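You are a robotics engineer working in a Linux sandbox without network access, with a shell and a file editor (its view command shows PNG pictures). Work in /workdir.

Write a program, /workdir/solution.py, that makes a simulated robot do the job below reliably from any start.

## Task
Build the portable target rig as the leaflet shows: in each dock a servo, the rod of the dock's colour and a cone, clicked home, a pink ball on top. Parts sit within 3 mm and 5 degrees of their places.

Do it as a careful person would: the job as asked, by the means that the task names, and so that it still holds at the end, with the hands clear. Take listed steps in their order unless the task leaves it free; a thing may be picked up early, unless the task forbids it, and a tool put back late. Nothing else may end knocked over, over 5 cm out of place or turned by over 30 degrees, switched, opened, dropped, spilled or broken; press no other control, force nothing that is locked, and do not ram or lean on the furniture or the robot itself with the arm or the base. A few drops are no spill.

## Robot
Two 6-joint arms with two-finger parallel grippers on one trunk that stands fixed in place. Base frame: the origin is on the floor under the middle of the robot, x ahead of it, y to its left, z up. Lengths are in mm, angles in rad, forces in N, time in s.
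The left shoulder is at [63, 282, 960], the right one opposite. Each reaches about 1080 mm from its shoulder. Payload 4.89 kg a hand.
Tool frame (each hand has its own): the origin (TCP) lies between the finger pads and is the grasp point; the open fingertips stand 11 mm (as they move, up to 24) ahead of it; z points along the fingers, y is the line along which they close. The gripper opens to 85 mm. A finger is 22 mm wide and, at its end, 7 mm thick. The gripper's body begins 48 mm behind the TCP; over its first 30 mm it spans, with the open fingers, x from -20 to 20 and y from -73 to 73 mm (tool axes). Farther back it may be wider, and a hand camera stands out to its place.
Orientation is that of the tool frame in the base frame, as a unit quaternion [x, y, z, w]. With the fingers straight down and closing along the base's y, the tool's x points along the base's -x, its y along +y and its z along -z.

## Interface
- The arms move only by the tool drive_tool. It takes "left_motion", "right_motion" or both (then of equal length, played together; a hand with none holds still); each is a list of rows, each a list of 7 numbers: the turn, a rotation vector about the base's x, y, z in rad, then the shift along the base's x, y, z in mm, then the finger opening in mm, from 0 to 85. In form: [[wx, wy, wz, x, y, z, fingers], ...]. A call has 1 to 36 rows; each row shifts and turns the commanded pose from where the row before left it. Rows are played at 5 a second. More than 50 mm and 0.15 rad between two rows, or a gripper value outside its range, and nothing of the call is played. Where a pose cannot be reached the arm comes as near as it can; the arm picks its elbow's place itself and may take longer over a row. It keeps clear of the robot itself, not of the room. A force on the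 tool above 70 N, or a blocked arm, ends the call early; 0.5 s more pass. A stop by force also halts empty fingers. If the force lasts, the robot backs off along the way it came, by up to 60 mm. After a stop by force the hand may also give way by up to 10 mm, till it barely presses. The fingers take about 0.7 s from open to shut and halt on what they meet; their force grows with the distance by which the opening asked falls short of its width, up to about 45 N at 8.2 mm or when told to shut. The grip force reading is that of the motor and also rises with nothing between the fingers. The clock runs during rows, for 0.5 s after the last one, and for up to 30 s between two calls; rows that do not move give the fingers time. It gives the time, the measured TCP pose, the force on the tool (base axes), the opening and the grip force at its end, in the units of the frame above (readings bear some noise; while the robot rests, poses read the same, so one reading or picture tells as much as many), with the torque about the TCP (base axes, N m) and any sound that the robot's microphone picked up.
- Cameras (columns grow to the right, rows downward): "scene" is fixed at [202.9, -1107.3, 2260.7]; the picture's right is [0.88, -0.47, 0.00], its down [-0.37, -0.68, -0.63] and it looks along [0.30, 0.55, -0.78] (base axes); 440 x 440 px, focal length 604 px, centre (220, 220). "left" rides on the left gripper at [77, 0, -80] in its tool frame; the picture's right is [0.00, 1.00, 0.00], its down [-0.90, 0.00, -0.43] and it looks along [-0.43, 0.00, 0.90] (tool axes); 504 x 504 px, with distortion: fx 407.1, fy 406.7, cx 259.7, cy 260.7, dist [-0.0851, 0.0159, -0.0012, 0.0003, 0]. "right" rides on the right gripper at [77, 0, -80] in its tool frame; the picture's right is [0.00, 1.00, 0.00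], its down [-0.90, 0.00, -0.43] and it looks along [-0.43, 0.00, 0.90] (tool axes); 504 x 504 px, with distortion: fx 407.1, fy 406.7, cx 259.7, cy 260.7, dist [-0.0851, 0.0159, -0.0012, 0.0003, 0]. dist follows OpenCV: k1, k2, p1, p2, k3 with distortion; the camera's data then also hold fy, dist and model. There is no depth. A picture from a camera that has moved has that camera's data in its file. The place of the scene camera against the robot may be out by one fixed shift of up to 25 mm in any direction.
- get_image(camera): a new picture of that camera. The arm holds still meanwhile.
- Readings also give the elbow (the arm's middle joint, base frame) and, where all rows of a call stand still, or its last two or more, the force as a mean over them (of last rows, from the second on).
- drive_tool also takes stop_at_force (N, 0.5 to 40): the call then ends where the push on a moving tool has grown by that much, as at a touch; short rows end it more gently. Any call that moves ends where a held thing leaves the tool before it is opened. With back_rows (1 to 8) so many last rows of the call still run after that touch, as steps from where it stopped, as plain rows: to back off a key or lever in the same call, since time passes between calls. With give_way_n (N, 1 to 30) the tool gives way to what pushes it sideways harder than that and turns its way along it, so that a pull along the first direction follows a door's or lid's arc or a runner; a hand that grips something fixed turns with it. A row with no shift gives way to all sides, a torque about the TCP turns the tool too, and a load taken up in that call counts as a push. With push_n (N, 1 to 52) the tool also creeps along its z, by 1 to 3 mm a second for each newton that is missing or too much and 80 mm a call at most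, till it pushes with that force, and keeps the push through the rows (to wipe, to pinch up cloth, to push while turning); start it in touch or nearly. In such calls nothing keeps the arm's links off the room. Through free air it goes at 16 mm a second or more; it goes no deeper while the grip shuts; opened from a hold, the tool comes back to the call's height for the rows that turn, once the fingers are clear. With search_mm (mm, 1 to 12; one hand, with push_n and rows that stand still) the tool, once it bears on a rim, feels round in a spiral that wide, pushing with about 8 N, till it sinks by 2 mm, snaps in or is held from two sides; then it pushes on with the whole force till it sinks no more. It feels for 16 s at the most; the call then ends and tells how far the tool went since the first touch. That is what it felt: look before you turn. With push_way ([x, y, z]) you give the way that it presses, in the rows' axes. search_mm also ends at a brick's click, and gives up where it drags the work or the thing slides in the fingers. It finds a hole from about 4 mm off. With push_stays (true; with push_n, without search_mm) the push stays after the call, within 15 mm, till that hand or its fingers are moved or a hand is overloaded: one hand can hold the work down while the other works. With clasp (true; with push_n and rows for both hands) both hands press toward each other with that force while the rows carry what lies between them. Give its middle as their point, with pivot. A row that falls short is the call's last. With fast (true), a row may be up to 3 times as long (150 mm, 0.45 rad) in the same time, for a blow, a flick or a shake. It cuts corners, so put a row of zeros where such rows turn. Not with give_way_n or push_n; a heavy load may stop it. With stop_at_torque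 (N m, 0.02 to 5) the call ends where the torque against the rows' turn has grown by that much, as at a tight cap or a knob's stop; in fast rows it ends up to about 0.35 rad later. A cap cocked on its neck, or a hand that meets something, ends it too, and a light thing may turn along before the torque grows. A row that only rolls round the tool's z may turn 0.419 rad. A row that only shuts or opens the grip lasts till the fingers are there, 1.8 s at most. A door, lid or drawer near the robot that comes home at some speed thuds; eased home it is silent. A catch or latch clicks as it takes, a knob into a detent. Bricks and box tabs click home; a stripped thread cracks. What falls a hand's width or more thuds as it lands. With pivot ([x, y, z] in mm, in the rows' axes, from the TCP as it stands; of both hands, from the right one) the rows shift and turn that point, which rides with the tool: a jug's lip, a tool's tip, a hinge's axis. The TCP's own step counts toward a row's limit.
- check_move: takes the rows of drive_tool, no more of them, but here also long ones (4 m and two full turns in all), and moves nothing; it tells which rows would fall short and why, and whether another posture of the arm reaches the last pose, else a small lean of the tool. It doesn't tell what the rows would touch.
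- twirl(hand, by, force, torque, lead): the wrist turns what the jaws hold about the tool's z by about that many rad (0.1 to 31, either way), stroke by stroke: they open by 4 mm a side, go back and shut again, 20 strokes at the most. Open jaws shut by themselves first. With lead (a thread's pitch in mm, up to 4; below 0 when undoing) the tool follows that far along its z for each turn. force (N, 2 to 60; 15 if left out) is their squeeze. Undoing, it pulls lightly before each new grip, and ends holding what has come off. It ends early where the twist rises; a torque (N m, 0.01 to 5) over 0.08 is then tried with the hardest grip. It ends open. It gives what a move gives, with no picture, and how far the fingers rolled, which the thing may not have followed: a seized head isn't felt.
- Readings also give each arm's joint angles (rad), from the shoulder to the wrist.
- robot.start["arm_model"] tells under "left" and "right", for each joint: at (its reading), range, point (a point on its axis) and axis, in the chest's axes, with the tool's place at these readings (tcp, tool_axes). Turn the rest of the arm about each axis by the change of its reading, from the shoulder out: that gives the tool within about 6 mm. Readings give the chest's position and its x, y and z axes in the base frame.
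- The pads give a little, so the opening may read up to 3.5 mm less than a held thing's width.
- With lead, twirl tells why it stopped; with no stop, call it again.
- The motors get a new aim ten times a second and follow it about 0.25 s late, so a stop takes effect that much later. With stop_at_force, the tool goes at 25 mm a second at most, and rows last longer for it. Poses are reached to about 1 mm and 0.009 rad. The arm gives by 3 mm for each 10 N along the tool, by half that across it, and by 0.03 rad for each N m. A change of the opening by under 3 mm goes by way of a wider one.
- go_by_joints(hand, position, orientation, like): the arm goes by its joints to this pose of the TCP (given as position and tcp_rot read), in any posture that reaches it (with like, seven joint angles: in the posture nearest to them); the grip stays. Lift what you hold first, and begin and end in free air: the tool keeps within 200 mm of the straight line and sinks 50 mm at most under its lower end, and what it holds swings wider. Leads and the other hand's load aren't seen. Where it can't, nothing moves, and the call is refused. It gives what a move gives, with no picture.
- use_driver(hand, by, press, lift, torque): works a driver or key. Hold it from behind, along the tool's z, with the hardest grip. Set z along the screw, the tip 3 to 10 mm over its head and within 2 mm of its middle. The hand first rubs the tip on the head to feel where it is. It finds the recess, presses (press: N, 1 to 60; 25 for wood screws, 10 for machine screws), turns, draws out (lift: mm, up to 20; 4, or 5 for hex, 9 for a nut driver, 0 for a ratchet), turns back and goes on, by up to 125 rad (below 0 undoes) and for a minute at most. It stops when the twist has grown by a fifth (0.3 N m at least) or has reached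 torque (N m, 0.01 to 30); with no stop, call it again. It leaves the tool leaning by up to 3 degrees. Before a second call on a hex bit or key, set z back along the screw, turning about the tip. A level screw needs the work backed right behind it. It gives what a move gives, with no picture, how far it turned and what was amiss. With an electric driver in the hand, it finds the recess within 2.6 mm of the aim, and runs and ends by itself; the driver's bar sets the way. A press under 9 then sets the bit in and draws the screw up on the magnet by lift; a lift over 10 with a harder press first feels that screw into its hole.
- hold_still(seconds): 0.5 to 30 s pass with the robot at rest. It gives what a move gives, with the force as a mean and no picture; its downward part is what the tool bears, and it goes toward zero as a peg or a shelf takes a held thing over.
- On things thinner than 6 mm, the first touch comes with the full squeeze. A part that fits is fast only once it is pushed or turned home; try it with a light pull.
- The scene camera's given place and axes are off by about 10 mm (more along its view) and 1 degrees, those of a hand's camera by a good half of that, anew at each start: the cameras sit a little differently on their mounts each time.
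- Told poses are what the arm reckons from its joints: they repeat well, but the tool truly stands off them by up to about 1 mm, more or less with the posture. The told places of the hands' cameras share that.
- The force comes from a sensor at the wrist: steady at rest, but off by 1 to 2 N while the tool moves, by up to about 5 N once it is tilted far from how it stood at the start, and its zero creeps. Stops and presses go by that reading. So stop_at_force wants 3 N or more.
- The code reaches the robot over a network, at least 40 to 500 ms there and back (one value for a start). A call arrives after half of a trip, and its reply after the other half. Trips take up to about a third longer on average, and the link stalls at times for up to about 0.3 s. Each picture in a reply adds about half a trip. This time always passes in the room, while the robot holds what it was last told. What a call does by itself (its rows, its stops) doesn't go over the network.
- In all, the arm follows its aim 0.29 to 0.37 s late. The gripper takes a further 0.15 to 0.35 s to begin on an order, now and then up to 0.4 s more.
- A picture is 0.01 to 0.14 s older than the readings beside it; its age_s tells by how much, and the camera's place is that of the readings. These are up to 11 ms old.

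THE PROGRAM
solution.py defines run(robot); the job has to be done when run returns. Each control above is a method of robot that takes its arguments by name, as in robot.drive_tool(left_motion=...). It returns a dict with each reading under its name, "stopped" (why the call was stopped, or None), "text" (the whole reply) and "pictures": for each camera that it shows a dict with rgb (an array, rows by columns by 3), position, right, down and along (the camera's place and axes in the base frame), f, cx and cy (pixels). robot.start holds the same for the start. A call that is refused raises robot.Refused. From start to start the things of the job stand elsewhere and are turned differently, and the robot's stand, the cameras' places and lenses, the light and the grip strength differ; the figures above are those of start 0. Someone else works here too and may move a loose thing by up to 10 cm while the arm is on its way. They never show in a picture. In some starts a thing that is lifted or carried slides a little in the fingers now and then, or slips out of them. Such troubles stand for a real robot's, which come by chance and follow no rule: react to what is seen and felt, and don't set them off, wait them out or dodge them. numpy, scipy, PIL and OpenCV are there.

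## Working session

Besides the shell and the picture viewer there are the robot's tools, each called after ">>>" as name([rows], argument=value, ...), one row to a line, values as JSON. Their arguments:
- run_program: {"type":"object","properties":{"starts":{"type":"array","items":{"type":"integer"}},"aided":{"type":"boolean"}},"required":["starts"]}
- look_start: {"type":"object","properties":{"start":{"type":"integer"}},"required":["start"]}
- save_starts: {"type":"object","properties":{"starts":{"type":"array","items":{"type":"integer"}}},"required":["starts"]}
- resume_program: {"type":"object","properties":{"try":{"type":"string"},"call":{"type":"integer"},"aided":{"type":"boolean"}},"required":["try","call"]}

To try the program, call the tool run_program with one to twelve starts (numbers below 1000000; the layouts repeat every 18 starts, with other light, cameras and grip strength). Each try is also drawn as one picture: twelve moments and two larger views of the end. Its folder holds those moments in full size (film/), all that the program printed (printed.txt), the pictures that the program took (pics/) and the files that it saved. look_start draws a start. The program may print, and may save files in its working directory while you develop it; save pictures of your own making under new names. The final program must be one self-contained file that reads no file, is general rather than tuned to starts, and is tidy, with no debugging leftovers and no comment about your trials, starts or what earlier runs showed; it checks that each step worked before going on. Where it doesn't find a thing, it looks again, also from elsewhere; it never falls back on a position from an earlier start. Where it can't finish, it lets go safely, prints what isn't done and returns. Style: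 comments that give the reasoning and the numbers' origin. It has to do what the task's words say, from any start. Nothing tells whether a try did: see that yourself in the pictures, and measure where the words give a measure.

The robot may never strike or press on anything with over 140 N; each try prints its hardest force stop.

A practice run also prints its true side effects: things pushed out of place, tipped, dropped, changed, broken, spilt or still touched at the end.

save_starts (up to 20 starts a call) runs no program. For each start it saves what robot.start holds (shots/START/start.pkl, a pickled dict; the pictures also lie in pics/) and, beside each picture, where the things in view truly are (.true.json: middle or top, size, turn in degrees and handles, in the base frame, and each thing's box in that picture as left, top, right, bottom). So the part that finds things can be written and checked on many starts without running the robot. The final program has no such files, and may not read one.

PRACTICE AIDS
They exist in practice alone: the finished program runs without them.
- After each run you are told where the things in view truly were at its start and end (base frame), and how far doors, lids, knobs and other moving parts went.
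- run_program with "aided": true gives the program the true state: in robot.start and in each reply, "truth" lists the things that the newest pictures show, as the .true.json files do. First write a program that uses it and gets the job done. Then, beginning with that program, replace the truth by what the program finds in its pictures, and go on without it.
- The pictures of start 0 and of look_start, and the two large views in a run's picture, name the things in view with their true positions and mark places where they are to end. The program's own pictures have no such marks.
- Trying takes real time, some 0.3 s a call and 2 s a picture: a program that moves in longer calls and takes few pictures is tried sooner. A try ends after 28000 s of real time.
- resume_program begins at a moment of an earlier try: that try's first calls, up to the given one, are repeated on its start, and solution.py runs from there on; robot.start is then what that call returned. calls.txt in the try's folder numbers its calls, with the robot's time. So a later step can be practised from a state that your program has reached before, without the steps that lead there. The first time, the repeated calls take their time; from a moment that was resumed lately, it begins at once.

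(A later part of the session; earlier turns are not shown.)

```bash
cd /workdir && wc -l src/*.py && ls runs | tail -20
```

```text
  167 src/10_geometry.py
  202 src/20_models.py
  269 src/30_vision.py
   90 src/35_plate.py
  127 src/37_ground.py
  191 src/40_arm.py
  101 src/45_grips.py
  131 src/47_plan.py
   74 src/50_hands.py
  183 src/60_finding.py
   46 src/65_close.py
  326 src/70_job.py
 1907 total
006_start1
006_start2
007_start10
007_start11
007_start12
007_start13
007_start14
007_start3
007_start4
007_start5
007_start6
007_start7
007_start8
007_start9
008_start15
008_start16
008_start17
009_start0
010_start0
010_start18
```

```bash
cd /workdir && cat src/70_job.py
```

```text
# ---------------------------------------------------------------------------
# The job
# ---------------------------------------------------------------------------
class Trouble(Exception):
    """Something is not as it was thought to be. The job goes on after a fresh look round the place."""

    def __init__(self, text, place):
        super().__init__(text)
        self.place = place


def is_loss(stopped):
    return "left the tool" in (stopped or "")


def note(*words):
    pass


class Job:
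    def __init__(self, robot):
        readings = dict(robot.start)
        self.hands = {name: Hand(name, robot, readings) for name in HANDS}
        self.ground, self.parts = None, []
        self.random = np.random.default_rng(0)

    @property
    def planner(self):
        return Planner({name: hand.arm for name, hand in self.hands.items()}, self.ground, self.parts)

    def room(self):
        return Room(self.ground or UnseenGround, self.parts)

    def bodies(self, without=None):
        return self.ground.bodies + [part.body for part in self.parts if part is not without]

    # -- Moving through free air ---------------------------------------------
    def way_to(self, hand, tool, spheres):
        q, reachable = hand.arm.solve(tool[None])
        return find_way(hand.arm, self.room(), spheres, hand.angles, q[0]) if reachable[0] else None

    def go(self, hand, tool, spheres):
        """Bring the tool to a pose; False if there is no way or the hand is stopped."""
        way = self.way_to(hand, tool, spheres)
        return way is not None and not hand.travel(way)

    def park(self, hand):
        """Out of the other arm's way and of its pictures, before the table's edge."""
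        parked = pose((470, 450 * hand.side, 1100), FINGERS_DOWN)
        if norm(hand.tool[:3, 3] - parked[:3, 3]) > 15 and not self.go(hand, parked, hand_spheres(hand.gap)):
            hand.move([hand.tool, backed(hand.tool, 50)], stop_at_force=15)
            self.go(hand, parked, hand_spheres(hand.gap))

    def use(self, name):
        for hand in self.hands.values():
            if hand.name != name:
                self.park(hand)
        return self.hands[name]

    # -- Looking round ---------------------------------------------------------
    def sweep(self, hand, aims):
        """Views for a list of (target, distance, azimuth, pitch, roll); from farther off where there is no room."""
        self.use(hand.name).opening = FULL_GAP
        spheres, views = hand_spheres(FULL_GAP), []
        for target, distance, *angles in aims:
            tools = np.array([aimed(target, distance + extra, *angles) for extra in (0, 60, 120, 180)])
            q, usable = hand.arm.solve(tools)
            usable &= self.room().clearance(*hand.arm.spheres(q, spheres)) > 20
            if usable.any() and self.go(hand, tools[usable.argmax()], spheres):
                views.append(hand.look())
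        return views

    def survey(self):
        """Look over the whole table with both hands, calibrate on the plate, and map the ground and the parts.

        Each later survey looks from somewhat different places."""
        views, plate = [], None
        shift = self.random.uniform(-40, 40, 3) * (1, 1, 0) * (self.ground is not None)
        for hand in self.hands.values():
            s = hand.side
            above = self.sweep(hand, [((840, s * y, TABLE_Z) + shift, 510, 0, 25, 0) for y in (650, 430, 210, -10)])
            if self.ground is None:
                hand.camera.grey = table_colour(above)
            views += above
            plate = find_plate(views)
            middle = apply(plate, (-10, 30 * s, PLATE_H)) if plate is not None else np.array([800, 0, TABLE_Z])
            # Rolled views tell the camera's mount from the plate's place; flat ones show the parts from the side.
            views += self.sweep(hand, [(middle + shift, 380, -25 * s, 20, 75), (middle + shift, 380, -25 * s, 20, -75),
                                       (middle + shift, 380, -25 * s, 38, 0),
                                       ((930, 200 * s, 760) + shift, 400, 0, 25, 0),
                                       ((930, 480 * s, 760) + shift, 400, 0, 25, 0),
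                                       ((730, 520 * s, 760) + shift, 400, 25 * s, 42, 0),
                                       ((720, 300 * s, 760) + shift, 400, -15 * s, 42, 0)])
        plate = find_plate(views)
        result = calibrate(views, plate) if plate is not None else None
        if result is None or result.quality < 0.5:
            return
        self.parts = [seated(part.kind, part.dock, result.T) if part.dock else part for part in self.parts]
        self.ground = Ground(views, result.T, self.parts)
        self.take_stock(views)
        self.ground = Ground(views, result.T, self.parts)

    def look_round(self, place):
        """Look at a place from several sides, and find the parts that are missing there."""
        target, views = np.array([np.clip(place[0], 680, 1000), place[1], TABLE_Z + 30]), []
        for hand in sorted(self.hands.values(), key=lambda hand: -hand.side * target[1]):
            toward = np.degrees(heading(target - hand.arm.base))
            if len(views) < 4:
                views += self.sweep(hand, [(target, 370, toward + aside + self.random.uniform(-8, 8), pitch, 0)
                                           for aside, pitch in ((-45, 32), (0, 40), (45, 32), (20, 12), (-20, 18))])
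        if len(views) > 1:
            self.take_stock(views)

    def take_stock(self, views):
        """Strike off the parts that are not where they were (those clicked home cannot leave); look for all missing."""
        self.parts = [part for part in self.parts if (part.dock and part.kind != "ball")
                      or not is_gone(part, views_of(part.middle, views, 5), self.bodies(part), self.ground.plate)]
        if not self.knows_all():
            seats = [seat for kind in KINDS for seat in self.planner.ready_seats(kind)]
            for part in find_parts(views, self.ground, self.parts, seats):
                in_cone = [seat for seat in seats if seat.kind == part.kind == "ball" and norm(seat.middle - part.middle) < 6]
                self.parts.append(in_cone[0] if in_cone else part)
                note("found", part.shape, part.middle, np.degrees(part.lean))
        note("stock", len(self.parts))

    def inspect(self):
        """Look at the towers from both sides; True if every part shows in its place."""
        views = []
        for hand in self.hands.values():
            target = apply(self.ground.plate, (0, 70 * hand.side, 190))
            views += self.sweep(hand, [(target, 400, -35 * hand.side, 55, 0), (target, 400, 10 * hand.side, 50, 0)])
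        for part in self.parts:
            note("inspect", part.shape, part.dock, np.array(filling(part, views, self.bodies(part), self.ground.plate)))
        self.take_stock(views)
        return self.knows_all()

    def knows_all(self):
        return self.ground is not None and len(self.parts) == sum(PART_COUNT.values())

    def check_neighbours(self, view):
        """Loose parts near the hand must still be where the plan has them."""
        for part in self.planner.loose:
            if norm(part.middle - view.tool[:3, 3]) < 220:
                if is_gone(part, [view], self.bodies(part), self.ground.plate):
                    self.parts.remove(part)
                    raise Trouble(f"a {part.name} is no longer in its place", part.middle)

    # -- Taking and putting ----------------------------------------------------
    def take(self, hand, move):
        """Pick a part up and return the grip as it really is."""
        part, grip = move.part, move.grip
        hand.opening = opening_for(grip)
        if not self.go(hand, backed(move.start @ grip.T, BACK_OFF), hand_spheres(hand.opening)):
            raise Trouble(f"the hand did not get to the {part.name}", hand.tool[:3, 3])
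        view = hand.look()
        self.parts.remove(part)
        merit, seen = measure_resting(Part(part.shape, move.start), view, self.bodies(), self.ground.plate)
        note("take", view, seen, merit, twist_between(move.start, seen.T))
        if merit < 0.35 or norm(seen.middle - part.middle) > 5:
            raise Trouble(f"the {part.name} is not where it was", part.middle)
        self.parts.append(seen)
        self.check_neighbours(view)
        self.parts.remove(seen)

        tool = seen.T @ grip.T
        hand.move([view.tool, backed(tool, BACK_OFF - 5), tool], step=5, stop_at_force=7)
        if norm(hand.tool[:3, 3] - tool[:3, 3]) > 3:
            self.let_go(hand, grip)
            raise Trouble(f"the fingers met something at the {part.name}", part.middle)
        hand.set_fingers(BALL_OPENING if part.kind == "ball" else 0)
        note("shut", hand.gap, grip.width)
        if not -3.5 < hand.gap - shut_gap(part.shape, grip) < 2.5:
            self.let_go(hand, grip)
            raise Trouble(f"the fingers did not get the {part.name}", part.middle)
        hand.move([tool, raised(tool, LIFT[part.kind])], step=5, stop_at_force=20)
        return self.check_grip(hand, hand.look(), part.shape, grip, 2.5)

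    def let_go(self, hand, grip):
        hand.set_fingers(opening_for(grip))
        hand.move([hand.tool, backed(hand.tool, BACK_OFF)], step=15)

    def check_grip(self, hand, view, shape, grip, slack=0.0):
        """The grip as a view shows it now; a change of less than slack (mm) is passed over."""
        merit, seen = measure_held(shape, grip, view, self.bodies(), self.ground.plate)
        change = twist_between(inverse(grip.T), inverse(view.tool) @ seen.T)
        note("held", view, seen, merit, change, hand.gap)
        if shape == "ball":
            lost = is_gone(seen, [view], view.fingers(), self.ground.plate) or norm(change[3:]) > 18
        else:
            lost = hand.gap < grip.width - 4 and (merit < 0.45 or hand.gap < 3)
        if lost:
            place = hand.tool[:3, 3]
            self.let_go(hand, grip)
            raise Trouble(f"the {seen.name} has slipped from the fingers", place)
        if merit < 0.3 or max(norm(change[3:]), 60 * norm(change[:3])) < slack:
            return grip
        return grip._replace(T=inverse(seen.T) @ view.tool)

    def seat_in(self, view, goal, held):
        """How far the view shows a seat to be from where it is reckoned; the hand's own errors are part of that."""
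        plate = self.ground.plate
        if goal.kind == "servo":
            result = fit(PLATE, plate, (0.002, 0.002, 0.004, 1.5, 1.5, 0.6), pose(goal.T[:3, 3]), [view],
                         self.bodies()[1:] + [held.body])
            note("seat", view, Body(PLATE, result.T), result.quality, result.length, twist_between(plate, result.T))
            return result.T @ inverse(plate) if result.quality > 0.35 or result.length < 40 else None
        under = next(part for part in self.parts
                     if part.dock == goal.dock and part.kind == KINDS[KINDS.index(goal.kind) - 1])
        others = self.bodies(under) + [held.body]
        merit, seen = measure(under, (0.004, 0.004, 0.004, 1.2, 1.2, 0.6), pose(goal.T[:3, 3]), view, others, plate)
        note("seat", view, seen, merit, twist_between(under.T, seen.T))
        if merit > 0.35:
            return seen.T @ inverse(under.T)
        return None if is_gone(under, [view], others, plate) else np.eye(4)

    def click_home(self, hand, start, tool):
        """Lower a part into its socket; True once it is fast. It clicks at about 5 N."""
        def still_loose(stopped):
            note("  press", hand.tool[:3, 3] - tool[:3, 3], hand.clicked, hand.read("force"))
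            return not hand.clicked and not is_loss(stopped)

        hand.clicked = False
        pressing = still_loose(hand.move([start, raised(tool, start[2, 3] - tool[2, 3] - 3), raised(tool, -3)],
                                         step=2.5, stop_at_force=7))
        if pressing and hand.tool[2, 3] > tool[2, 3] + 3:
            pressing = still_loose(hand.wait(4, push_n=13, push_way=[0, 0, -1], search_mm=4))
        if pressing and hand.tool[2, 3] < tool[2, 3] + 4:
            if still_loose(hand.wait(6, push_n=14, push_way=[0, 0, -1])):
                # No click was heard: a light pull tells whether the part is fast.
                deep = hand.tool
                hand.move([deep, raised(deep, 9)], step=1.5, stop_at_force=19)
                return hand.tool[2, 3] < deep[2, 3] + 2
        return hand.clicked

    def put(self, hand, grip, goal):
        """Put the held part at a goal. Returns None when that is done, and else the grip that still holds it."""
        lift, T = LIFT[goal.kind], None
        for _ in range(6):
            if T is None:
                cost, T = rate(hand.arm, self.room(), goal.shape, grip, goal.T)
                if cost == np.inf:
                    break
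                self.go(hand, raised(T @ grip.T, lift), carried_spheres(goal.shape, grip))
            view = hand.look()
            grip = self.check_grip(hand, view, goal.shape, grip)
            change = twist_between(view.tool, raised(T @ grip.T, lift))
            if norm(change[3:]) > 8 or norm(change[:3]) > 0.06:
                T = None
                continue
            offset = self.seat_in(view, goal, Part(goal.shape, view.tool @ inverse(grip.T))) if goal.dock else np.eye(4)
            if offset is None:
                break
            tool = offset @ T @ grip.T
            if goal.dock and goal.kind != "ball":
                done = self.click_home(hand, view.tool, tool)
            else:
                hand.move([view.tool, raised(tool, lift - 3), raised(tool, -1)], step=2.5, stop_at_force=4)
                note("set", hand.tool[:3, 3] - tool[:3, 3], hand.read("force"))
                done = hand.tool[2, 3] < tool[2, 3] + 4
            if done:
                self.let_go(hand, grip)
                self.confirm(hand.look(), Part(goal.shape, T, goal.dock), goal)
                return None
            hand.move([hand.tool, raised(hand.tool, lift + tool[2, 3] - hand.tool[2, 3])], step=5)
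        return grip

    def confirm(self, view, placed, goal):
        merit, seen = measure_resting(placed, view, self.bodies(), self.ground.plate)
        note("after", view, seen, merit, twist_between(placed.T, seen.T))
        if is_gone(placed, [view], self.bodies(), self.ground.plate):
            raise Trouble(f"the {goal.name} did not stay where it was put", goal.middle)
        self.parts.append(goal if goal.dock or merit < 0.35 else seen)

    def carry_out(self, move):
        hand = self.use(move.hand)
        note("move", move)
        grip = self.put(hand, self.take(hand, move), move.goal)
        if grip is not None:
            for spot in [move.part] + self.planner.spots(move.part):
                grip = self.put(hand, grip, spot)
                if grip is None:
                    break
            raise Trouble(f"the {move.part.name} could not be put in its place", move.goal.middle)

    def next_move(self, tidy):
        """The leaflet's order: all servos, then the rods, the cones and the balls."""
        planner = self.planner
        for kind in KINDS:
            if any(part.shape == seat.shape for part in planner.loose for seat in planner.ready_seats(kind)):
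                for move in planner.moves(kind, tidy):
                    before = backed(move.start @ move.grip.T, BACK_OFF)
                    if self.way_to(self.hands[move.hand], before, hand_spheres(opening_for(move.grip))):
                        return move
                return None

    def build(self):
        tidy, vain_surveys = True, 0
        for _ in range(70):
            move = self.next_move(tidy) if self.knows_all() or (self.ground and vain_surveys >= 2) else None
            if move:
                try:
                    self.carry_out(move)
                    tidy = tidy and not move.goal.dock
                except Trouble as trouble:
                    print(trouble)
                    self.look_round(trouble.place)
                    tidy = True
            elif self.knows_all() and not self.planner.loose:
                if self.inspect():
                    break
            elif vain_surveys < 4:
                before = len(self.parts)
                self.survey()
                vain_surveys = 0 if len(self.parts) > before else vain_surveys + 1
            else:
                break
        for hand in self.hands.values():
            self.park(hand)


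def run(robot):
    job = Job(robot)
    job.build()
    print("fitted", sum(bool(part.dock) for part in job.parts))
```

>>> run_program(starts=[0,1,2,3])

```text
start 0: the program ran to its end; ended at 1589 s after 803 calls; force stops 0; side effects: none; picture: runs/011_start0/film.png
truly, at the start (base frame, mm): target ball middle [1002.0, -189.0, 769.0], turned -57.0 degrees; target ball middle [979.0, 19.0, 769.0], turned 96.0 degrees; target ball middle [717.0, -556.0, 769.0], turned -177.0 degrees; target ball middle [661.0, -289.0, 769.0], turned -20.0 degrees; target ball middle [642.0, -398.0, 769.0], turned -156.0 degrees; target servo middle [1092.0, 350.0, 782.0], turned -132.0 degrees; red grip rod middle [801.0, 276.0, 787.0], turned -82.0 degrees; ball cone middle [893.0, -193.0, 779.0], turned -9.0 degrees; target servo middle [657.0, 21.0, 782.0], turned -57.0 degrees; blue grip rod middle [855.0, 390.0, 827.0], turned -82.0 degrees; ball cone middle [912.0, -268.0, 779.0], turned 81.0 degrees; target servo middle [673.0, 158.0, 782.0], turned -136.0 degrees; yellow grip rod middle [791.0, 345.0, 797.0], turned -82.0 degrees; ball cone middle [1049.0, -338.0, 769.0], turned 43.0 degrees; target servo middle [712.0, 320.0, 782.0], turned 147.0 degrees; green grip rod middle [875.0, 252.0, 817.0], turned -82.0 degrees
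truly, at the end (base frame, mm): target ball middle [870.0, -95.0, 1028.0], turned -87.0 degrees; target ball middle [942.0, 37.0, 769.0], turned -163.0 degrees; target ball middle [870.0, 55.0, 1048.0], turned -124.0 degrees; target ball middle [790.0, 130.0, 968.0], turned -36.0 degrees; target ball middle [790.0, -20.0, 988.0], turned -126.0 degrees; target servo middle [790.0, 130.0, 795.0], turned -90.0 degrees; red grip rod middle [790.0, 130.0, 862.0], turned -99.0 degrees; ball cone middle [790.0, -170.0, 959.0], turned -9.0 degrees; target servo middle [790.0, -170.0, 795.0], turned -90.0 degrees; blue grip rod middle [870.0, 55.0, 902.0], turned -110.0 degrees; ball cone middle [870.0, -95.0, 979.0], turned 127.0 degrees; target servo middle [790.0, -20.0, 795.0], turned -90.0 degrees; yellow grip rod middle [790.0, -20.0, 872.0], turned -107.0 degrees; ball cone middle [790.0, -20.0, 939.0], turned 57.0 degrees; target servo middle [870.0, -95.0, 795.0], turned 90.0 degrees; green grip rod middle [870.0, -95.0, 892.0], turned -113.0 degrees
the cone is not where it was
the ball could not be put in its place
the ball could not be put in its place
the ball could not be put in its place
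the ball could not be put in its place
the ball could not be put in its place
the ball could not be put in its place
the ball could not be put in its place
the fingers did not get the ball
the ball could not be put in its place
the ball could not be put in its place
the ball could not be put in its place
fitted 19
cpu 232 views 347 MB 423

start 1: the program ran to its end; ended at 2431 s after 1067 calls; force stops 0; side effects: none; picture: runs/011_start1/film.png
truly, at the start (base frame, mm): target ball middle [971.0, -193.0, 769.0], turned 88.0 degrees; target ball middle [671.0, -135.0, 769.0], turned 175.0 degrees; target ball middle [781.0, -568.0, 769.0], turned -60.0 degrees; target ball middle [656.0, -233.0, 769.0], turned 126.0 degrees; target ball middle [612.0, -414.0, 769.0], turned 93.0 degrees; target servo middle [719.0, 475.0, 782.0], turned -89.0 degrees; red grip rod middle [843.0, 268.0, 787.0], turned -84.0 degrees; ball cone middle [974.0, 44.0, 769.0], turned -165.0 degrees; target servo middle [705.0, 395.0, 782.0], turned 156.0 degrees; blue grip rod middle [901.0, 380.0, 827.0], turned -84.0 degrees; ball cone middle [829.0, -150.0, 779.0], turned -56.0 degrees; target servo middle [834.0, 509.0, 782.0], turned -175.0 degrees; yellow grip rod middle [835.0, 338.0, 797.0], turned -84.0 degrees; ball cone middle [839.0, -242.0, 759.0], turned -83.0 degrees; target servo middle [974.0, 474.0, 782.0], turned -179.0 degrees; green grip rod middle [916.0, 241.0, 817.0], turned -84.0 degrees
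truly, at the end (base frame, mm): target ball middle [1010.0, -174.0, 769.0], turned 82.0 degrees; target ball middle [790.0, 130.0, 968.0], turned -170.0 degrees; target ball middle [870.0, -95.0, 1028.0], turned -30.0 degrees; target ball middle [870.0, 55.0, 1048.0], turned 156.0 degrees; target ball middle [790.0, -20.0, 988.0], turned 124.0 degrees; target servo middle [870.0, -95.0, 795.0], turned -90.0 degrees; red grip rod middle [790.0, 130.0, 862.0], turned -101.0 degrees; ball cone middle [790.0, -20.0, 939.0], turned -105.0 degrees; target servo middle [790.0, -170.0, 795.0], turned 90.0 degrees; blue grip rod middle [870.0, 55.0, 902.0], turned -104.0 degrees; ball cone middle [870.0, 55.0, 999.0], turned -42.0 degrees; target servo middle [870.0, 55.0, 795.0], turned 90.0 degrees; yellow grip rod middle [790.0, -20.0, 872.0], turned -97.0 degrees; ball cone middle [790.0, -170.0, 959.0], turned -97.0 degrees; target servo middle [790.0, -20.0, 795.0], turned 90.0 degrees; green grip rod middle [870.0, -95.0, 892.0], turned -114.0 degrees
the fingers did not get the ball
the fingers did not get the ball
the fingers did not get the ball
the fingers did not get the ball
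the fingers did not get the ball
the fingers did not get the ball
the fingers did not get the ball
the fingers did not get the ball
the fingers did not get the ball
the fingers did not get the ball
the fingers did not get the ball
the fingers did not get the ball
the fingers did not get the ball
the fingers did not get the ball
the fingers did not get the ball
the fingers did not get the ball
the fingers did not get the ball
the fingers did not get the ball
the fingers did not get the ball
the fingers did not get the ball
the fingers did not get the ball
the fingers did not get the ball
the fingers did not get the ball
the fingers did not get the ball
the fingers did not get the ball
the fingers did not get the ball
the fingers did not get the ball
the fingers did not get the ball
the fingers did not get the ball
the fingers did not get the ball
the fingers did not get the ball
the fingers did not get the ball
the fingers did not get the ball
the fingers did not get the ball
the fingers did not get the ball
the fingers did not get the ball
the fingers did not get the ball
the fingers did not get the ball
the fingers did not get the ball
the fingers did not get the ball
the fingers did not get the ball
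the fingers did not get the ball
the fingers did not get the ball
the fingers did not get the ball
the fingers did not get the ball
fitted 19
cpu 160 views 357 MB 432

start 2: the program ran to its end; ended at 714 s after 328 calls; force stops 0; side effects: none; picture: runs/011_start2/film.png
truly, at the start (base frame, mm): target ball middle [1061.0, -321.0, 769.0], turned 79.0 degrees; target ball middle [684.0, -608.0, 769.0], turned 23.0 degrees; target ball middle [880.0, -608.0, 769.0], turned -138.0 degrees; target ball middle [638.0, -343.0, 769.0], turned -30.0 degrees; target ball middle [653.0, -486.0, 769.0], turned 36.0 degrees; target servo middle [693.0, 333.0, 782.0], turned -4.0 degrees; red grip rod middle [801.0, 271.0, 787.0], turned -91.0 degrees; ball cone middle [876.0, -32.0, 779.0], turned 35.0 degrees; target servo middle [721.0, 217.0, 782.0], turned 26.0 degrees; blue grip rod middle [873.0, 375.0, 827.0], turned -91.0 degrees; ball cone middle [674.0, -220.0, 769.0], turned -44.0 degrees; target servo middle [692.0, 388.0, 782.0], turned -15.0 degrees; yellow grip rod middle [802.0, 341.0, 797.0], turned -91.0 degrees; ball cone middle [1019.0, -474.0, 769.0], turned -170.0 degrees; target servo middle [662.0, -31.0, 782.0], turned -168.0 degrees; green grip rod middle [871.0, 235.0, 817.0], turned -91.0 degrees
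truly, at the end (base frame, mm): target ball middle [870.0, -145.0, 1028.0], turned 94.0 degrees; target ball middle [870.0, 5.0, 1048.0], turned 68.0 degrees; target ball middle [790.0, -70.0, 988.0], turned -107.0 degrees; target ball middle [790.0, 80.0, 968.0], turned -15.0 degrees; target ball middle [790.0, -220.0, 1008.0], turned 36.0 degrees; target servo middle [870.0, -145.0, 795.0], turned -90.0 degrees; red grip rod middle [790.0, 80.0, 862.0], turned -106.0 degrees; ball cone middle [790.0, 80.0, 919.0], turned 50.0 degrees; target servo middle [790.0, -220.0, 795.0], turned -90.0 degrees; blue grip rod middle [870.0, 5.0, 902.0], turned -111.0 degrees; ball cone middle [790.0, -220.0, 959.0], turned 5.0 degrees; target servo middle [870.0, 5.0, 795.0], turned -90.0 degrees; yellow grip rod middle [790.0, -70.0, 872.0], turned -118.0 degrees; ball cone middle [790.0, -70.0, 939.0], turned -110.0 degrees; target servo middle [790.0, -70.0, 795.0], turned -90.0 degrees; green grip rod middle [870.0, -145.0, 892.0], turned -120.0 degrees
the cone is not where it was
fitted 20
cpu 99 views 116 MB 420

start 3: the program ran to its end; ended at 741 s after 331 calls; force stops 0; side effects: none; picture: runs/011_start3/film.png
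truly, at the start (base frame, mm): target ball middle [1022.0, -71.0, 769.0], turned -178.0 degrees; target ball middle [973.0, 54.0, 769.0], turned -25.0 degrees; target ball middle [782.0, -467.0, 769.0], turned -173.0 degrees; target ball middle [683.0, -35.0, 769.0], turned 94.0 degrees; target ball middle [621.0, -223.0, 769.0], turned 79.0 degrees; target servo middle [994.0, 334.0, 782.0], turned -81.0 degrees; red grip rod middle [835.0, 395.0, 787.0], turned -91.0 degrees; ball cone middle [793.0, -265.0, 771.0], turned -170.0 degrees; target servo middle [735.0, 337.0, 782.0], turned 120.0 degrees; blue grip rod middle [907.0, 499.0, 827.0], turned -91.0 degrees; ball cone middle [811.0, -41.0, 779.0], turned -3.0 degrees; target servo middle [1005.0, 478.0, 782.0], turned 173.0 degrees; yellow grip rod middle [836.0, 465.0, 797.0], turned -91.0 degrees; ball cone middle [981.0, -483.0, 769.0], turned 146.0 degrees; target servo middle [701.0, 487.0, 782.0], turned -37.0 degrees; green grip rod middle [905.0, 359.0, 817.0], turned -91.0 degrees
truly, at the end (base frame, mm): target ball middle [790.0, -70.0, 1008.0], turned 161.0 degrees; target ball middle [790.0, 80.0, 988.0], turned -26.0 degrees; target ball middle [870.0, 5.0, 1028.0], turned -143.0 degrees; target ball middle [790.0, 230.0, 968.0], turned 124.0 degrees; target ball middle [870.0, 155.0, 1048.0], turned 109.0 degrees; target servo middle [870.0, 155.0, 795.0], turned -90.0 degrees; red grip rod middle [790.0, 230.0, 862.0], turned -104.0 degrees; ball cone middle [870.0, 155.0, 999.0], turned -140.0 degrees; target servo middle [790.0, -70.0, 795.0], turned 90.0 degrees; blue grip rod middle [870.0, 155.0, 902.0], turned -121.0 degrees; ball cone middle [790.0, 230.0, 919.0], turned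 28.0 degrees; target servo middle [790.0, 230.0, 795.0], turned 90.0 degrees; yellow grip rod middle [790.0, 80.0, 872.0], turned -125.0 degrees; ball cone middle [790.0, 80.0, 939.0], turned -170.0 degrees; target servo middle [790.0, 80.0, 795.0], turned -90.0 degrees; green grip rod middle [870.0, 5.0, 892.0], turned -111.0 degrees
fitted 20
cpu 95 views 114 MB 427
```

```bash
cd /workdir && cat src/10_geometry.py src/20_models.py
```

```text
import itertools
from collections import namedtuple
from functools import cache, cached_property

import cv2
import numpy as np
from scipy.sparse.csgraph import dijkstra
from scipy.spatial import ConvexHull
from scipy.spatial.transform import Rotation

# ---------------------------------------------------------------------------
# Poses: 4 x 4 matrices, lengths in mm
# ---------------------------------------------------------------------------
EX, EY, EZ = np.eye(3)
rad, norm = np.radians, np.linalg.norm


def unit(v):
    return v / np.maximum(norm(v, axis=-1, keepdims=True), 1e-12)


def turn(rotvec):
    return Rotation.from_rotvec(rotvec).as_matrix()


def rotvec(R):
    return Rotation.from_matrix(R).as_rotvec()


def pose(p=(0, 0, 0), R=None):
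    T = np.eye(4)
    T[:3, 3] = p
    if R is not None:
        T[:3, :3] = R
    return T


def upright(p, yaw=0.0):
    return pose(p, turn(yaw * EZ))


def inverse(T):
    return pose(-T[:3, :3].T @ T[:3, 3], T[:3, :3].T)


def apply(T, points):
    return np.asarray(points, float) @ T[:3, :3].T + T[:3, 3]


def shifted(T, by):
    return pose(T[:3, 3] + by, T[:3, :3])


def twisted(T, twist):
    """T turned by twist[:3] about its own origin and shifted by twist[3:], both in its own axes."""
    return T @ pose(twist[3:], turn(twist[:3]))


def twist_between(A, B):
    D = inverse(A) @ B
    return np.r_[rotvec(D[:3, :3]), D[:3, 3]]


def angle_between(a, b):
    return np.arctan2(norm(np.cross(a, b)), a @ b)


def swing(a, b):
    """The shortest turn that takes direction a to direction b."""
    return turn(unit(np.cross(a, b)) * angle_between(a, b))


def heading(v):
    return np.arctan2(v[1], v[0])


def wrap(angle):
    return (angle + np.pi) % (2 * np.pi) - np.pi


# ---------------------------------------------------------------------------
# Shapes: every thing is a list of convex solids, each with a look
# ---------------------------------------------------------------------------
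# Colours as the hand cameras show them, as multiples of the grey table top.
LOOKS = {
    "table": (1.0, 1.0, 1.0), "black": (0.17, 0.17, 0.17), "finger": (0.27, 0.27, 0.27),
    "plate": (0.52, 0.53, 0.56), "wall": (0.88, 0.88, 0.88), "white": (1.2, 1.2, 1.2),
    "wood": (1.18, 0.94, 0.64), "pink": (1.25, 0.47, 1.05), "red": (1.1, 0.28, 0.26),
    "blue": (0.24, 0.5, 1.05), "yellow": (1.35, 1.15, 0.22), "green": (0.26, 0.75, 0.32),
    "bracket": (1.1, 1.1, 1.12),
}


class Polytope:
    """The convex hull of some points, with its face planes and its edges."""

    def __init__(self, points, look):
        hull = ConvexHull(points)
        self.look, self.corners = look, hull.points[hull.vertices]
        self.middle = (self.corners.min(0) + self.corners.max(0)) / 2
        self.inside = self.corners.mean(0)
        self.radius = norm(self.corners - self.middle, axis=1).max()
        self.planes = hull.equations[np.unique(hull.equations.round(4) + 0.0, axis=0, return_index=True)[1]]
        edges = [(*np.delete(simplex, k), f, g)
                 for f, simplex in enumerate(hull.simplices) for k, g in enumerate(hull.neighbors[f])
                 if f < g and hull.equations[f, :3] @ hull.equations[g, :3] < 0.99999]
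        a, b, f, g = np.array(edges).T
        self.edge_from, self.edge_to = hull.points[a], hull.points[b]
        self.edge_faces = hull.equations[f], hull.equations[g]

    def depth(self, points):
        return -(points @ self.planes[:, :3].T + self.planes[:, 3]).max(1)

    def rim(self, eye):
        """Start and end points of the edges that outline the solid for an eye."""
        facing = [face[:, :3] @ eye + face[:, 3] > 0 for face in self.edge_faces]
        on_rim = facing[0] != facing[1]
        return self.edge_from[on_rim], self.edge_to[on_rim]

    def hit(self, eye, rays):
        """How far each ray goes until it enters the solid (inf where it misses)."""
        outside = self.planes[:, :3] @ eye + self.planes[:, 3]
        rate = rays @ self.planes[:, :3].T
        t = -outside / np.where(np.abs(rate) < 1e-12, 1e-12, rate)
        enter = np.where(rate < 0, t, -np.inf).max(1)
        leave = np.where(rate >= 0, t, np.inf).min(1)
        return np.where((enter < leave) & (enter > 0), enter, np.inf)


class Sphere:
    def __init__(self, radius, look):
        self.look, self.radius = look, radius
        self.middle = self.inside = np.zeros(3)
        self.corners = radius * np.array(list(itertools.product((-1, 1), repeat=3)))

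    def depth(self, points):
        return self.radius - norm(points, axis=1)

    def rim(self, eye):
        d = max(norm(eye), self.radius + 1)
        a = np.linspace(0, 2 * np.pi, 73)
        circle = np.c_[np.cos(a), np.sin(a), 0 * a] @ swing(EZ, unit(eye + 1e-6)).T
        points = eye * (self.radius / d) ** 2 + circle * self.radius * np.sqrt(1 - (self.radius / d) ** 2)
        return points[:-1], points[1:]

    def hit(self, eye, rays):
        along = -rays @ eye
        square = along ** 2 - eye @ eye + self.radius ** 2
        return np.where((square > 0) & (along > 0), along - np.sqrt(np.abs(square)), np.inf)


def box(xs, ys, zs, look):
    return Polytope(list(itertools.product(xs, ys, zs)), look)


def lathe(profile, look, sides=32):
    """A round solid about z from (radius, height) pairs; the polygon has the circle's mean radius."""
    a = (np.arange(sides) + 0.5) * 2 * np.pi / sides
    grow = 3 / (1 + 2 * np.cos(np.pi / sides))
    return Polytope([(r * grow * np.cos(t), r * grow * np.sin(t), z) for r, z in profile for t in a], look)


def both(v):
    return -v, v


Body = namedtuple("Body", "solids T")


# ---------------------------------------------------------------------------
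# The kit. Sizes were measured in close pictures; each part's origin is the
# middle of its foot (a ball's: its centre), with z along its axis.
# ---------------------------------------------------------------------------
TABLE_Z = 740.0
PLATE_HALF, PLATE_H = (94.3, 199.4), 10.0
DOCK_AT = {"red": (-35, 150), "blue": (45, 75), "yellow": (-35, 0), "green": (45, -75), "white": (-35, -150)}
DOCK_FLOOR, DOCK_RIM, LABEL_BEFORE_DOCK = 13.0, 20.3, 34.0
ROD_LENGTH = {"red": 90, "blue": 170, "yellow": 110, "green": 150, "white": 130}
SERVO_H, SOCKET_FLOOR = 83.5, 64.0
CONE_H, CONE_R, CONE_BORE = 57.6, 24.4, 17.0
BALL_R, BALL_IN_CONE = 29.0, 78.0
# The balls are foam. Told to close to 35 mm, the fingers squeeze one to 38 mm with about 5 N.
BALL_OPENING, BALL_SQUEEZED = 35.0, 38.0
TRAY_H, RACK_H, RACK_FLOOR = 12.0, 22.0, 2.0


def plate_solids():
    solids = [box(both(PLATE_HALF[0]), both(PLATE_HALF[1]), (0, PLATE_H), "plate")]
    rim = (DOCK_RIM - 0.1, DOCK_RIM)
    for colour, (x, y) in DOCK_AT.items():
        label = [(x - LABEL_BEFORE_DOCK + sx * u, y + sy * v, z) for sx in (-1, 1) for sy in (-1, 1)
                 for u, v in ((9.9, 16.1), (8.9, 18.5), (6.6, 19.5)) for z in (PLATE_H, PLATE_H + 0.1)]
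        solids += [Polytope(label, colour), box((x - 16.8, x + 16.8), (y - 20.8, y + 20.8), (PLATE_H, rim[0]), "wall")]
        for s in (-1, 1):
            solids += [box((x + s * 14, x + s * 16.8), (y - 20.8, y + 20.8), rim, "white"),
                       box((x - 14, x + 14), (y + s * 18, y + s * 20.8), rim, "white")]
    return solids


def servo_solids():
    """A black case and socket, and a pale bracket that hangs on a black hub."""
    half, full = np.linspace(0, np.pi, 9), np.arange(16) * np.pi / 8
    arm = [(-10.4, 60.6), (10.4, 60.6)] + [(10.4 * np.cos(a), 38.2 - 10.4 * np.sin(a)) for a in half]
    return [box(both(17.35), both(13.4), (0, 49.6), "black"),
            lathe([(7.75, 63.4), (7.75, SERVO_H - 0.5), (7.25, SERVO_H)], "black", 24),
            box(both(23.9), both(10.4), (60.6, 63.4), "bracket"),
            Polytope([(x, 9.8 * np.cos(a), 38.2 + 9.8 * np.sin(a)) for x in both(21.1) for a in full], "black"),
            *(Polytope([(s * x, y, z) for x in (21.1, 23.9) for y, z in arm], "bracket") for s in (-1, 1))]


def rod_solids(colour):
    top = ROD_LENGTH[colour]
    return [lathe([(3.2, 0), (4, 0.8), (4, 26.5)], "black", 16),
            lathe([(6, 26.5), (6.5, 27), (6.5, 55.9), (6, 56.4)], colour, 16),
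            lathe([(4, 56.4), (4, top - 0.8), (3.2, top)], "black", 16)]


def squeezed_ball_solids():
    round_ball = lathe([(BALL_R * np.sin(a), BALL_R * np.cos(a)) for a in np.linspace(0.1, np.pi - 0.1, 15)], "pink")
    return [Polytope(round_ball.corners[:, [0, 2, 1]] * (1, BALL_SQUEEZED / 2 / BALL_R, 1), "pink")]


PLATE = plate_solids()
SOLIDS = {
    "servo": servo_solids(),
    "cone": [lathe([(7.75, 0), (7.75, 17.5)], "black", 24),
             lathe([(7.75, 17.5), (CONE_R, 49.8), (CONE_R, CONE_H)], "black")],
    "ball": [Sphere(BALL_R - 0.2, "pink")],
    "squeezed ball": squeezed_ball_solids(),
    **{colour: rod_solids(colour) for colour in ROD_LENGTH},
}

# Simpler hulls for keeping clear: a block is (half x, half y), a round is (lower radius, upper radius).
Hull = namedtuple("Hull", "form a b low high")
HULLS = {
    "servo": [Hull("block", 17.5, 13.5, 0, 50), Hull("block", 24, 10.5, 28, 63.5), Hull("round", 8, 8, 63, SERVO_H)],
    "cone": [Hull("round", 8, 8, 0, 17.5), Hull("round", 8, CONE_R, 17.5, 50), Hull("round", CONE_R, CONE_R, 50, CONE_H)],
    "ball": [Hull("ball", BALL_R, BALL_R, -BALL_R, BALL_R)],
    **{colour: [Hull("round", 4, 4, 0, top), Hull("round", 6.5, 6.5, 26.5, 56.5)] for colour, top in ROD_LENGTH.items()},
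}


def hull_distance(hull, p):
    if hull.form == "ball":
        return norm(p, axis=-1) - hull.a
    height = np.maximum(hull.low - p[..., 2], p[..., 2] - hull.high)
    if hull.form == "block":
        gaps = np.stack([np.abs(p[..., 0]) - hull.a, np.abs(p[..., 1]) - hull.b, height], -1)
    else:
        slope = (hull.b - hull.a) / (hull.high - hull.low)
        radius = hull.a + slope * (np.clip(p[..., 2], hull.low, hull.high) - hull.low)
        gaps = np.stack([(np.hypot(p[..., 0], p[..., 1]) - radius) / np.hypot(1, slope), height], -1)
    return norm(np.maximum(gaps, 0), axis=-1) + np.minimum(gaps.max(-1), 0)


def part_distance(shape, points):
    return np.min([hull_distance(hull, points) for hull in HULLS[shape]], 0)


def beads(a, b, radius, spacing):
    """Spheres (x, y, z, radius) in a row from a to b."""
    points = np.linspace(a, b, int(np.ceil(norm(np.subtract(b, a)) / spacing)) + 1)
    return np.c_[points, np.full(len(points), radius)]


# A carried part, as spheres that fill it.
BEADS = {
    "servo": np.vstack([beads((-8, 0, 12), (8, 0, 12), 18, 20), beads((-13, 0, 36), (13, 0, 36), 16, 15),
                        beads((-15, 0, 55), (15, 0, 55), 14, 15), [(0, 0, 75, 11)]]),
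    "cone": np.array([(0, 0, 7, 10), (0, 0, 22, 13), (0, 0, 36, 19)]
                     + [(14 * np.cos(a), 14 * np.sin(a), 50, 12) for a in np.arange(6) * np.pi / 3]),
    "ball": np.array([(0, 0, 0, BALL_R)]),
    **{colour: beads((0, 0, 4), (0, 0, top - 4), 7, 10) for colour, top in ROD_LENGTH.items()},
}


def kind_of(shape):
    return "rod" if shape in ROD_LENGTH else shape.split()[-1]


class Part:
    """shape is 'servo', 'cone', 'ball' or a rod's colour; dock is where it is fitted, if it is."""

    def __init__(self, shape, T, dock=None):
        self.shape, self.T, self.dock = shape, T, dock
        self.kind = kind_of(shape)
        self.name = f"{shape} rod" if self.kind == "rod" else self.kind

    @property
    def body(self):
        return Body(SOLIDS[self.shape], self.T)

    @property
    def middle(self):
        return apply(self.T, middle_of(self.shape))

    @property
    def corners(self):
        return apply(self.T, np.vstack([solid.corners for solid in SOLIDS[self.shape]]))

    @property
    def bounds(self):
        if self.kind == "ball":
            return self.middle - BALL_R, self.middle + BALL_R
        return self.corners.min(0), self.corners.max(0)

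    @property
    def lean(self):
        return 0.0 if self.kind == "ball" else angle_between(self.T[:3, 2], EZ)


def gap_between(a, b):
    beads = BEADS[a.shape]
    return (part_distance(b.shape, apply(inverse(b.T) @ a.T, beads[:, :3])) - beads[:, 3]).min()


KINDS = ["servo", "rod", "cone", "ball"]


def seated(kind, dock, plate):
    """The part of this kind as it sits in a dock's tower. Each reaches down to the floor of its socket."""
    rod_top = DOCK_FLOOR + SOCKET_FLOOR + ROD_LENGTH[dock]
    height = {"servo": DOCK_FLOOR, "rod": DOCK_FLOOR + SOCKET_FLOOR, "cone": rod_top - CONE_BORE,
              "ball": rod_top - CONE_BORE + BALL_IN_CONE}[kind]
    return Part(dock if kind == "rod" else kind, plate @ upright((*DOCK_AT[dock], height), np.pi / 2), dock)


def middle_of(shape):
    return EZ * {"servo": SERVO_H, "cone": CONE_H, **ROD_LENGTH}.get(shape, 0) / 2


# ---------------------------------------------------------------------------
# The hand
# ---------------------------------------------------------------------------
FULL_GAP = 85.0
FINGERS_DOWN = np.diag([-1.0, 1.0, -1.0])
CAMERA_IN_TOOL = pose((76.7, 0, -79.7), turn(-np.arcsin(0.4307) * EY) @ turn(np.pi / 2 * EZ))


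def fingertip(gap):
    """How far the tips stand ahead of the TCP: they swing on 57.5 mm links, from 11 mm (open) to 24 mm (shut)."""
    return np.sqrt(57.5 ** 2 - (gap / 2 - 5.6) ** 2) - 33


# One finger as the camera sees it, from the inner edge of its tip: pad, pad carrier and linkage.
FINGER = [box(both(11.3), (0, 7), (-38, 0), "finger"), box(both(8), (6, 15), (-40, -4), "finger"),
          Polytope([(x, y, z) for x in both(20) for y, z in ((1, -40), (8, -35), (33, -42), (48, -85), (-3, -85))],
                   "finger")]


def finger_bodies(gap):
    return [(FINGER, upright((0, side * gap / 2, fingertip(gap)), yaw)) for side, yaw in ((1, 0), (-1, np.pi))]


def hand_spheres(gap):
    """The gripper with its camera as spheres in the tool frame."""
    y, tip = gap / 2, fingertip(gap)
    elbow = (0, 58 + 5 * gap / FULL_GAP, -72 - 14 * gap / FULL_GAP)
    finger = np.vstack(
        [beads((x, y + 3.5, tip - 3.5), (x, y + 3.5, tip - 34), 4.2, 8) for x in (-7.5, 0, 7.5)]
        + [[(x, y + v, tip - 0.7, 0.7) for x in both(10) for v in (0.7, 6.3)],
           beads((0, y + 8, tip - 12), (0, y + 9, tip - 36), 8, 9)]
        + [beads((x, y + 9, tip - 46), (x, 14, -82), 9, 12) for x in both(12)]
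        + [beads((x, y + 22, tip - 50), np.add(elbow, (x, 0, 0)), 11, 12) for x in both(6)])
    trunk = np.vstack([beads((x, -16, -60), (x, 16, -60), 12, 11) for x in (-9, 0, 9)]
                      + [beads((0, -42, -88), (0, 42, -88), 24, 21), beads((0, 0, -118), (0, 0, -150), 43, 32),
                         beads((-36, 0, -88), (-36, 0, -102), 26, 14),
                         beads((38, 0, -120), (70, 0, -104), 9, 10), [(82, 0, -94, 22)]])
    return np.vstack([finger, finger * (1, -1, 1, 1), trunk])
```

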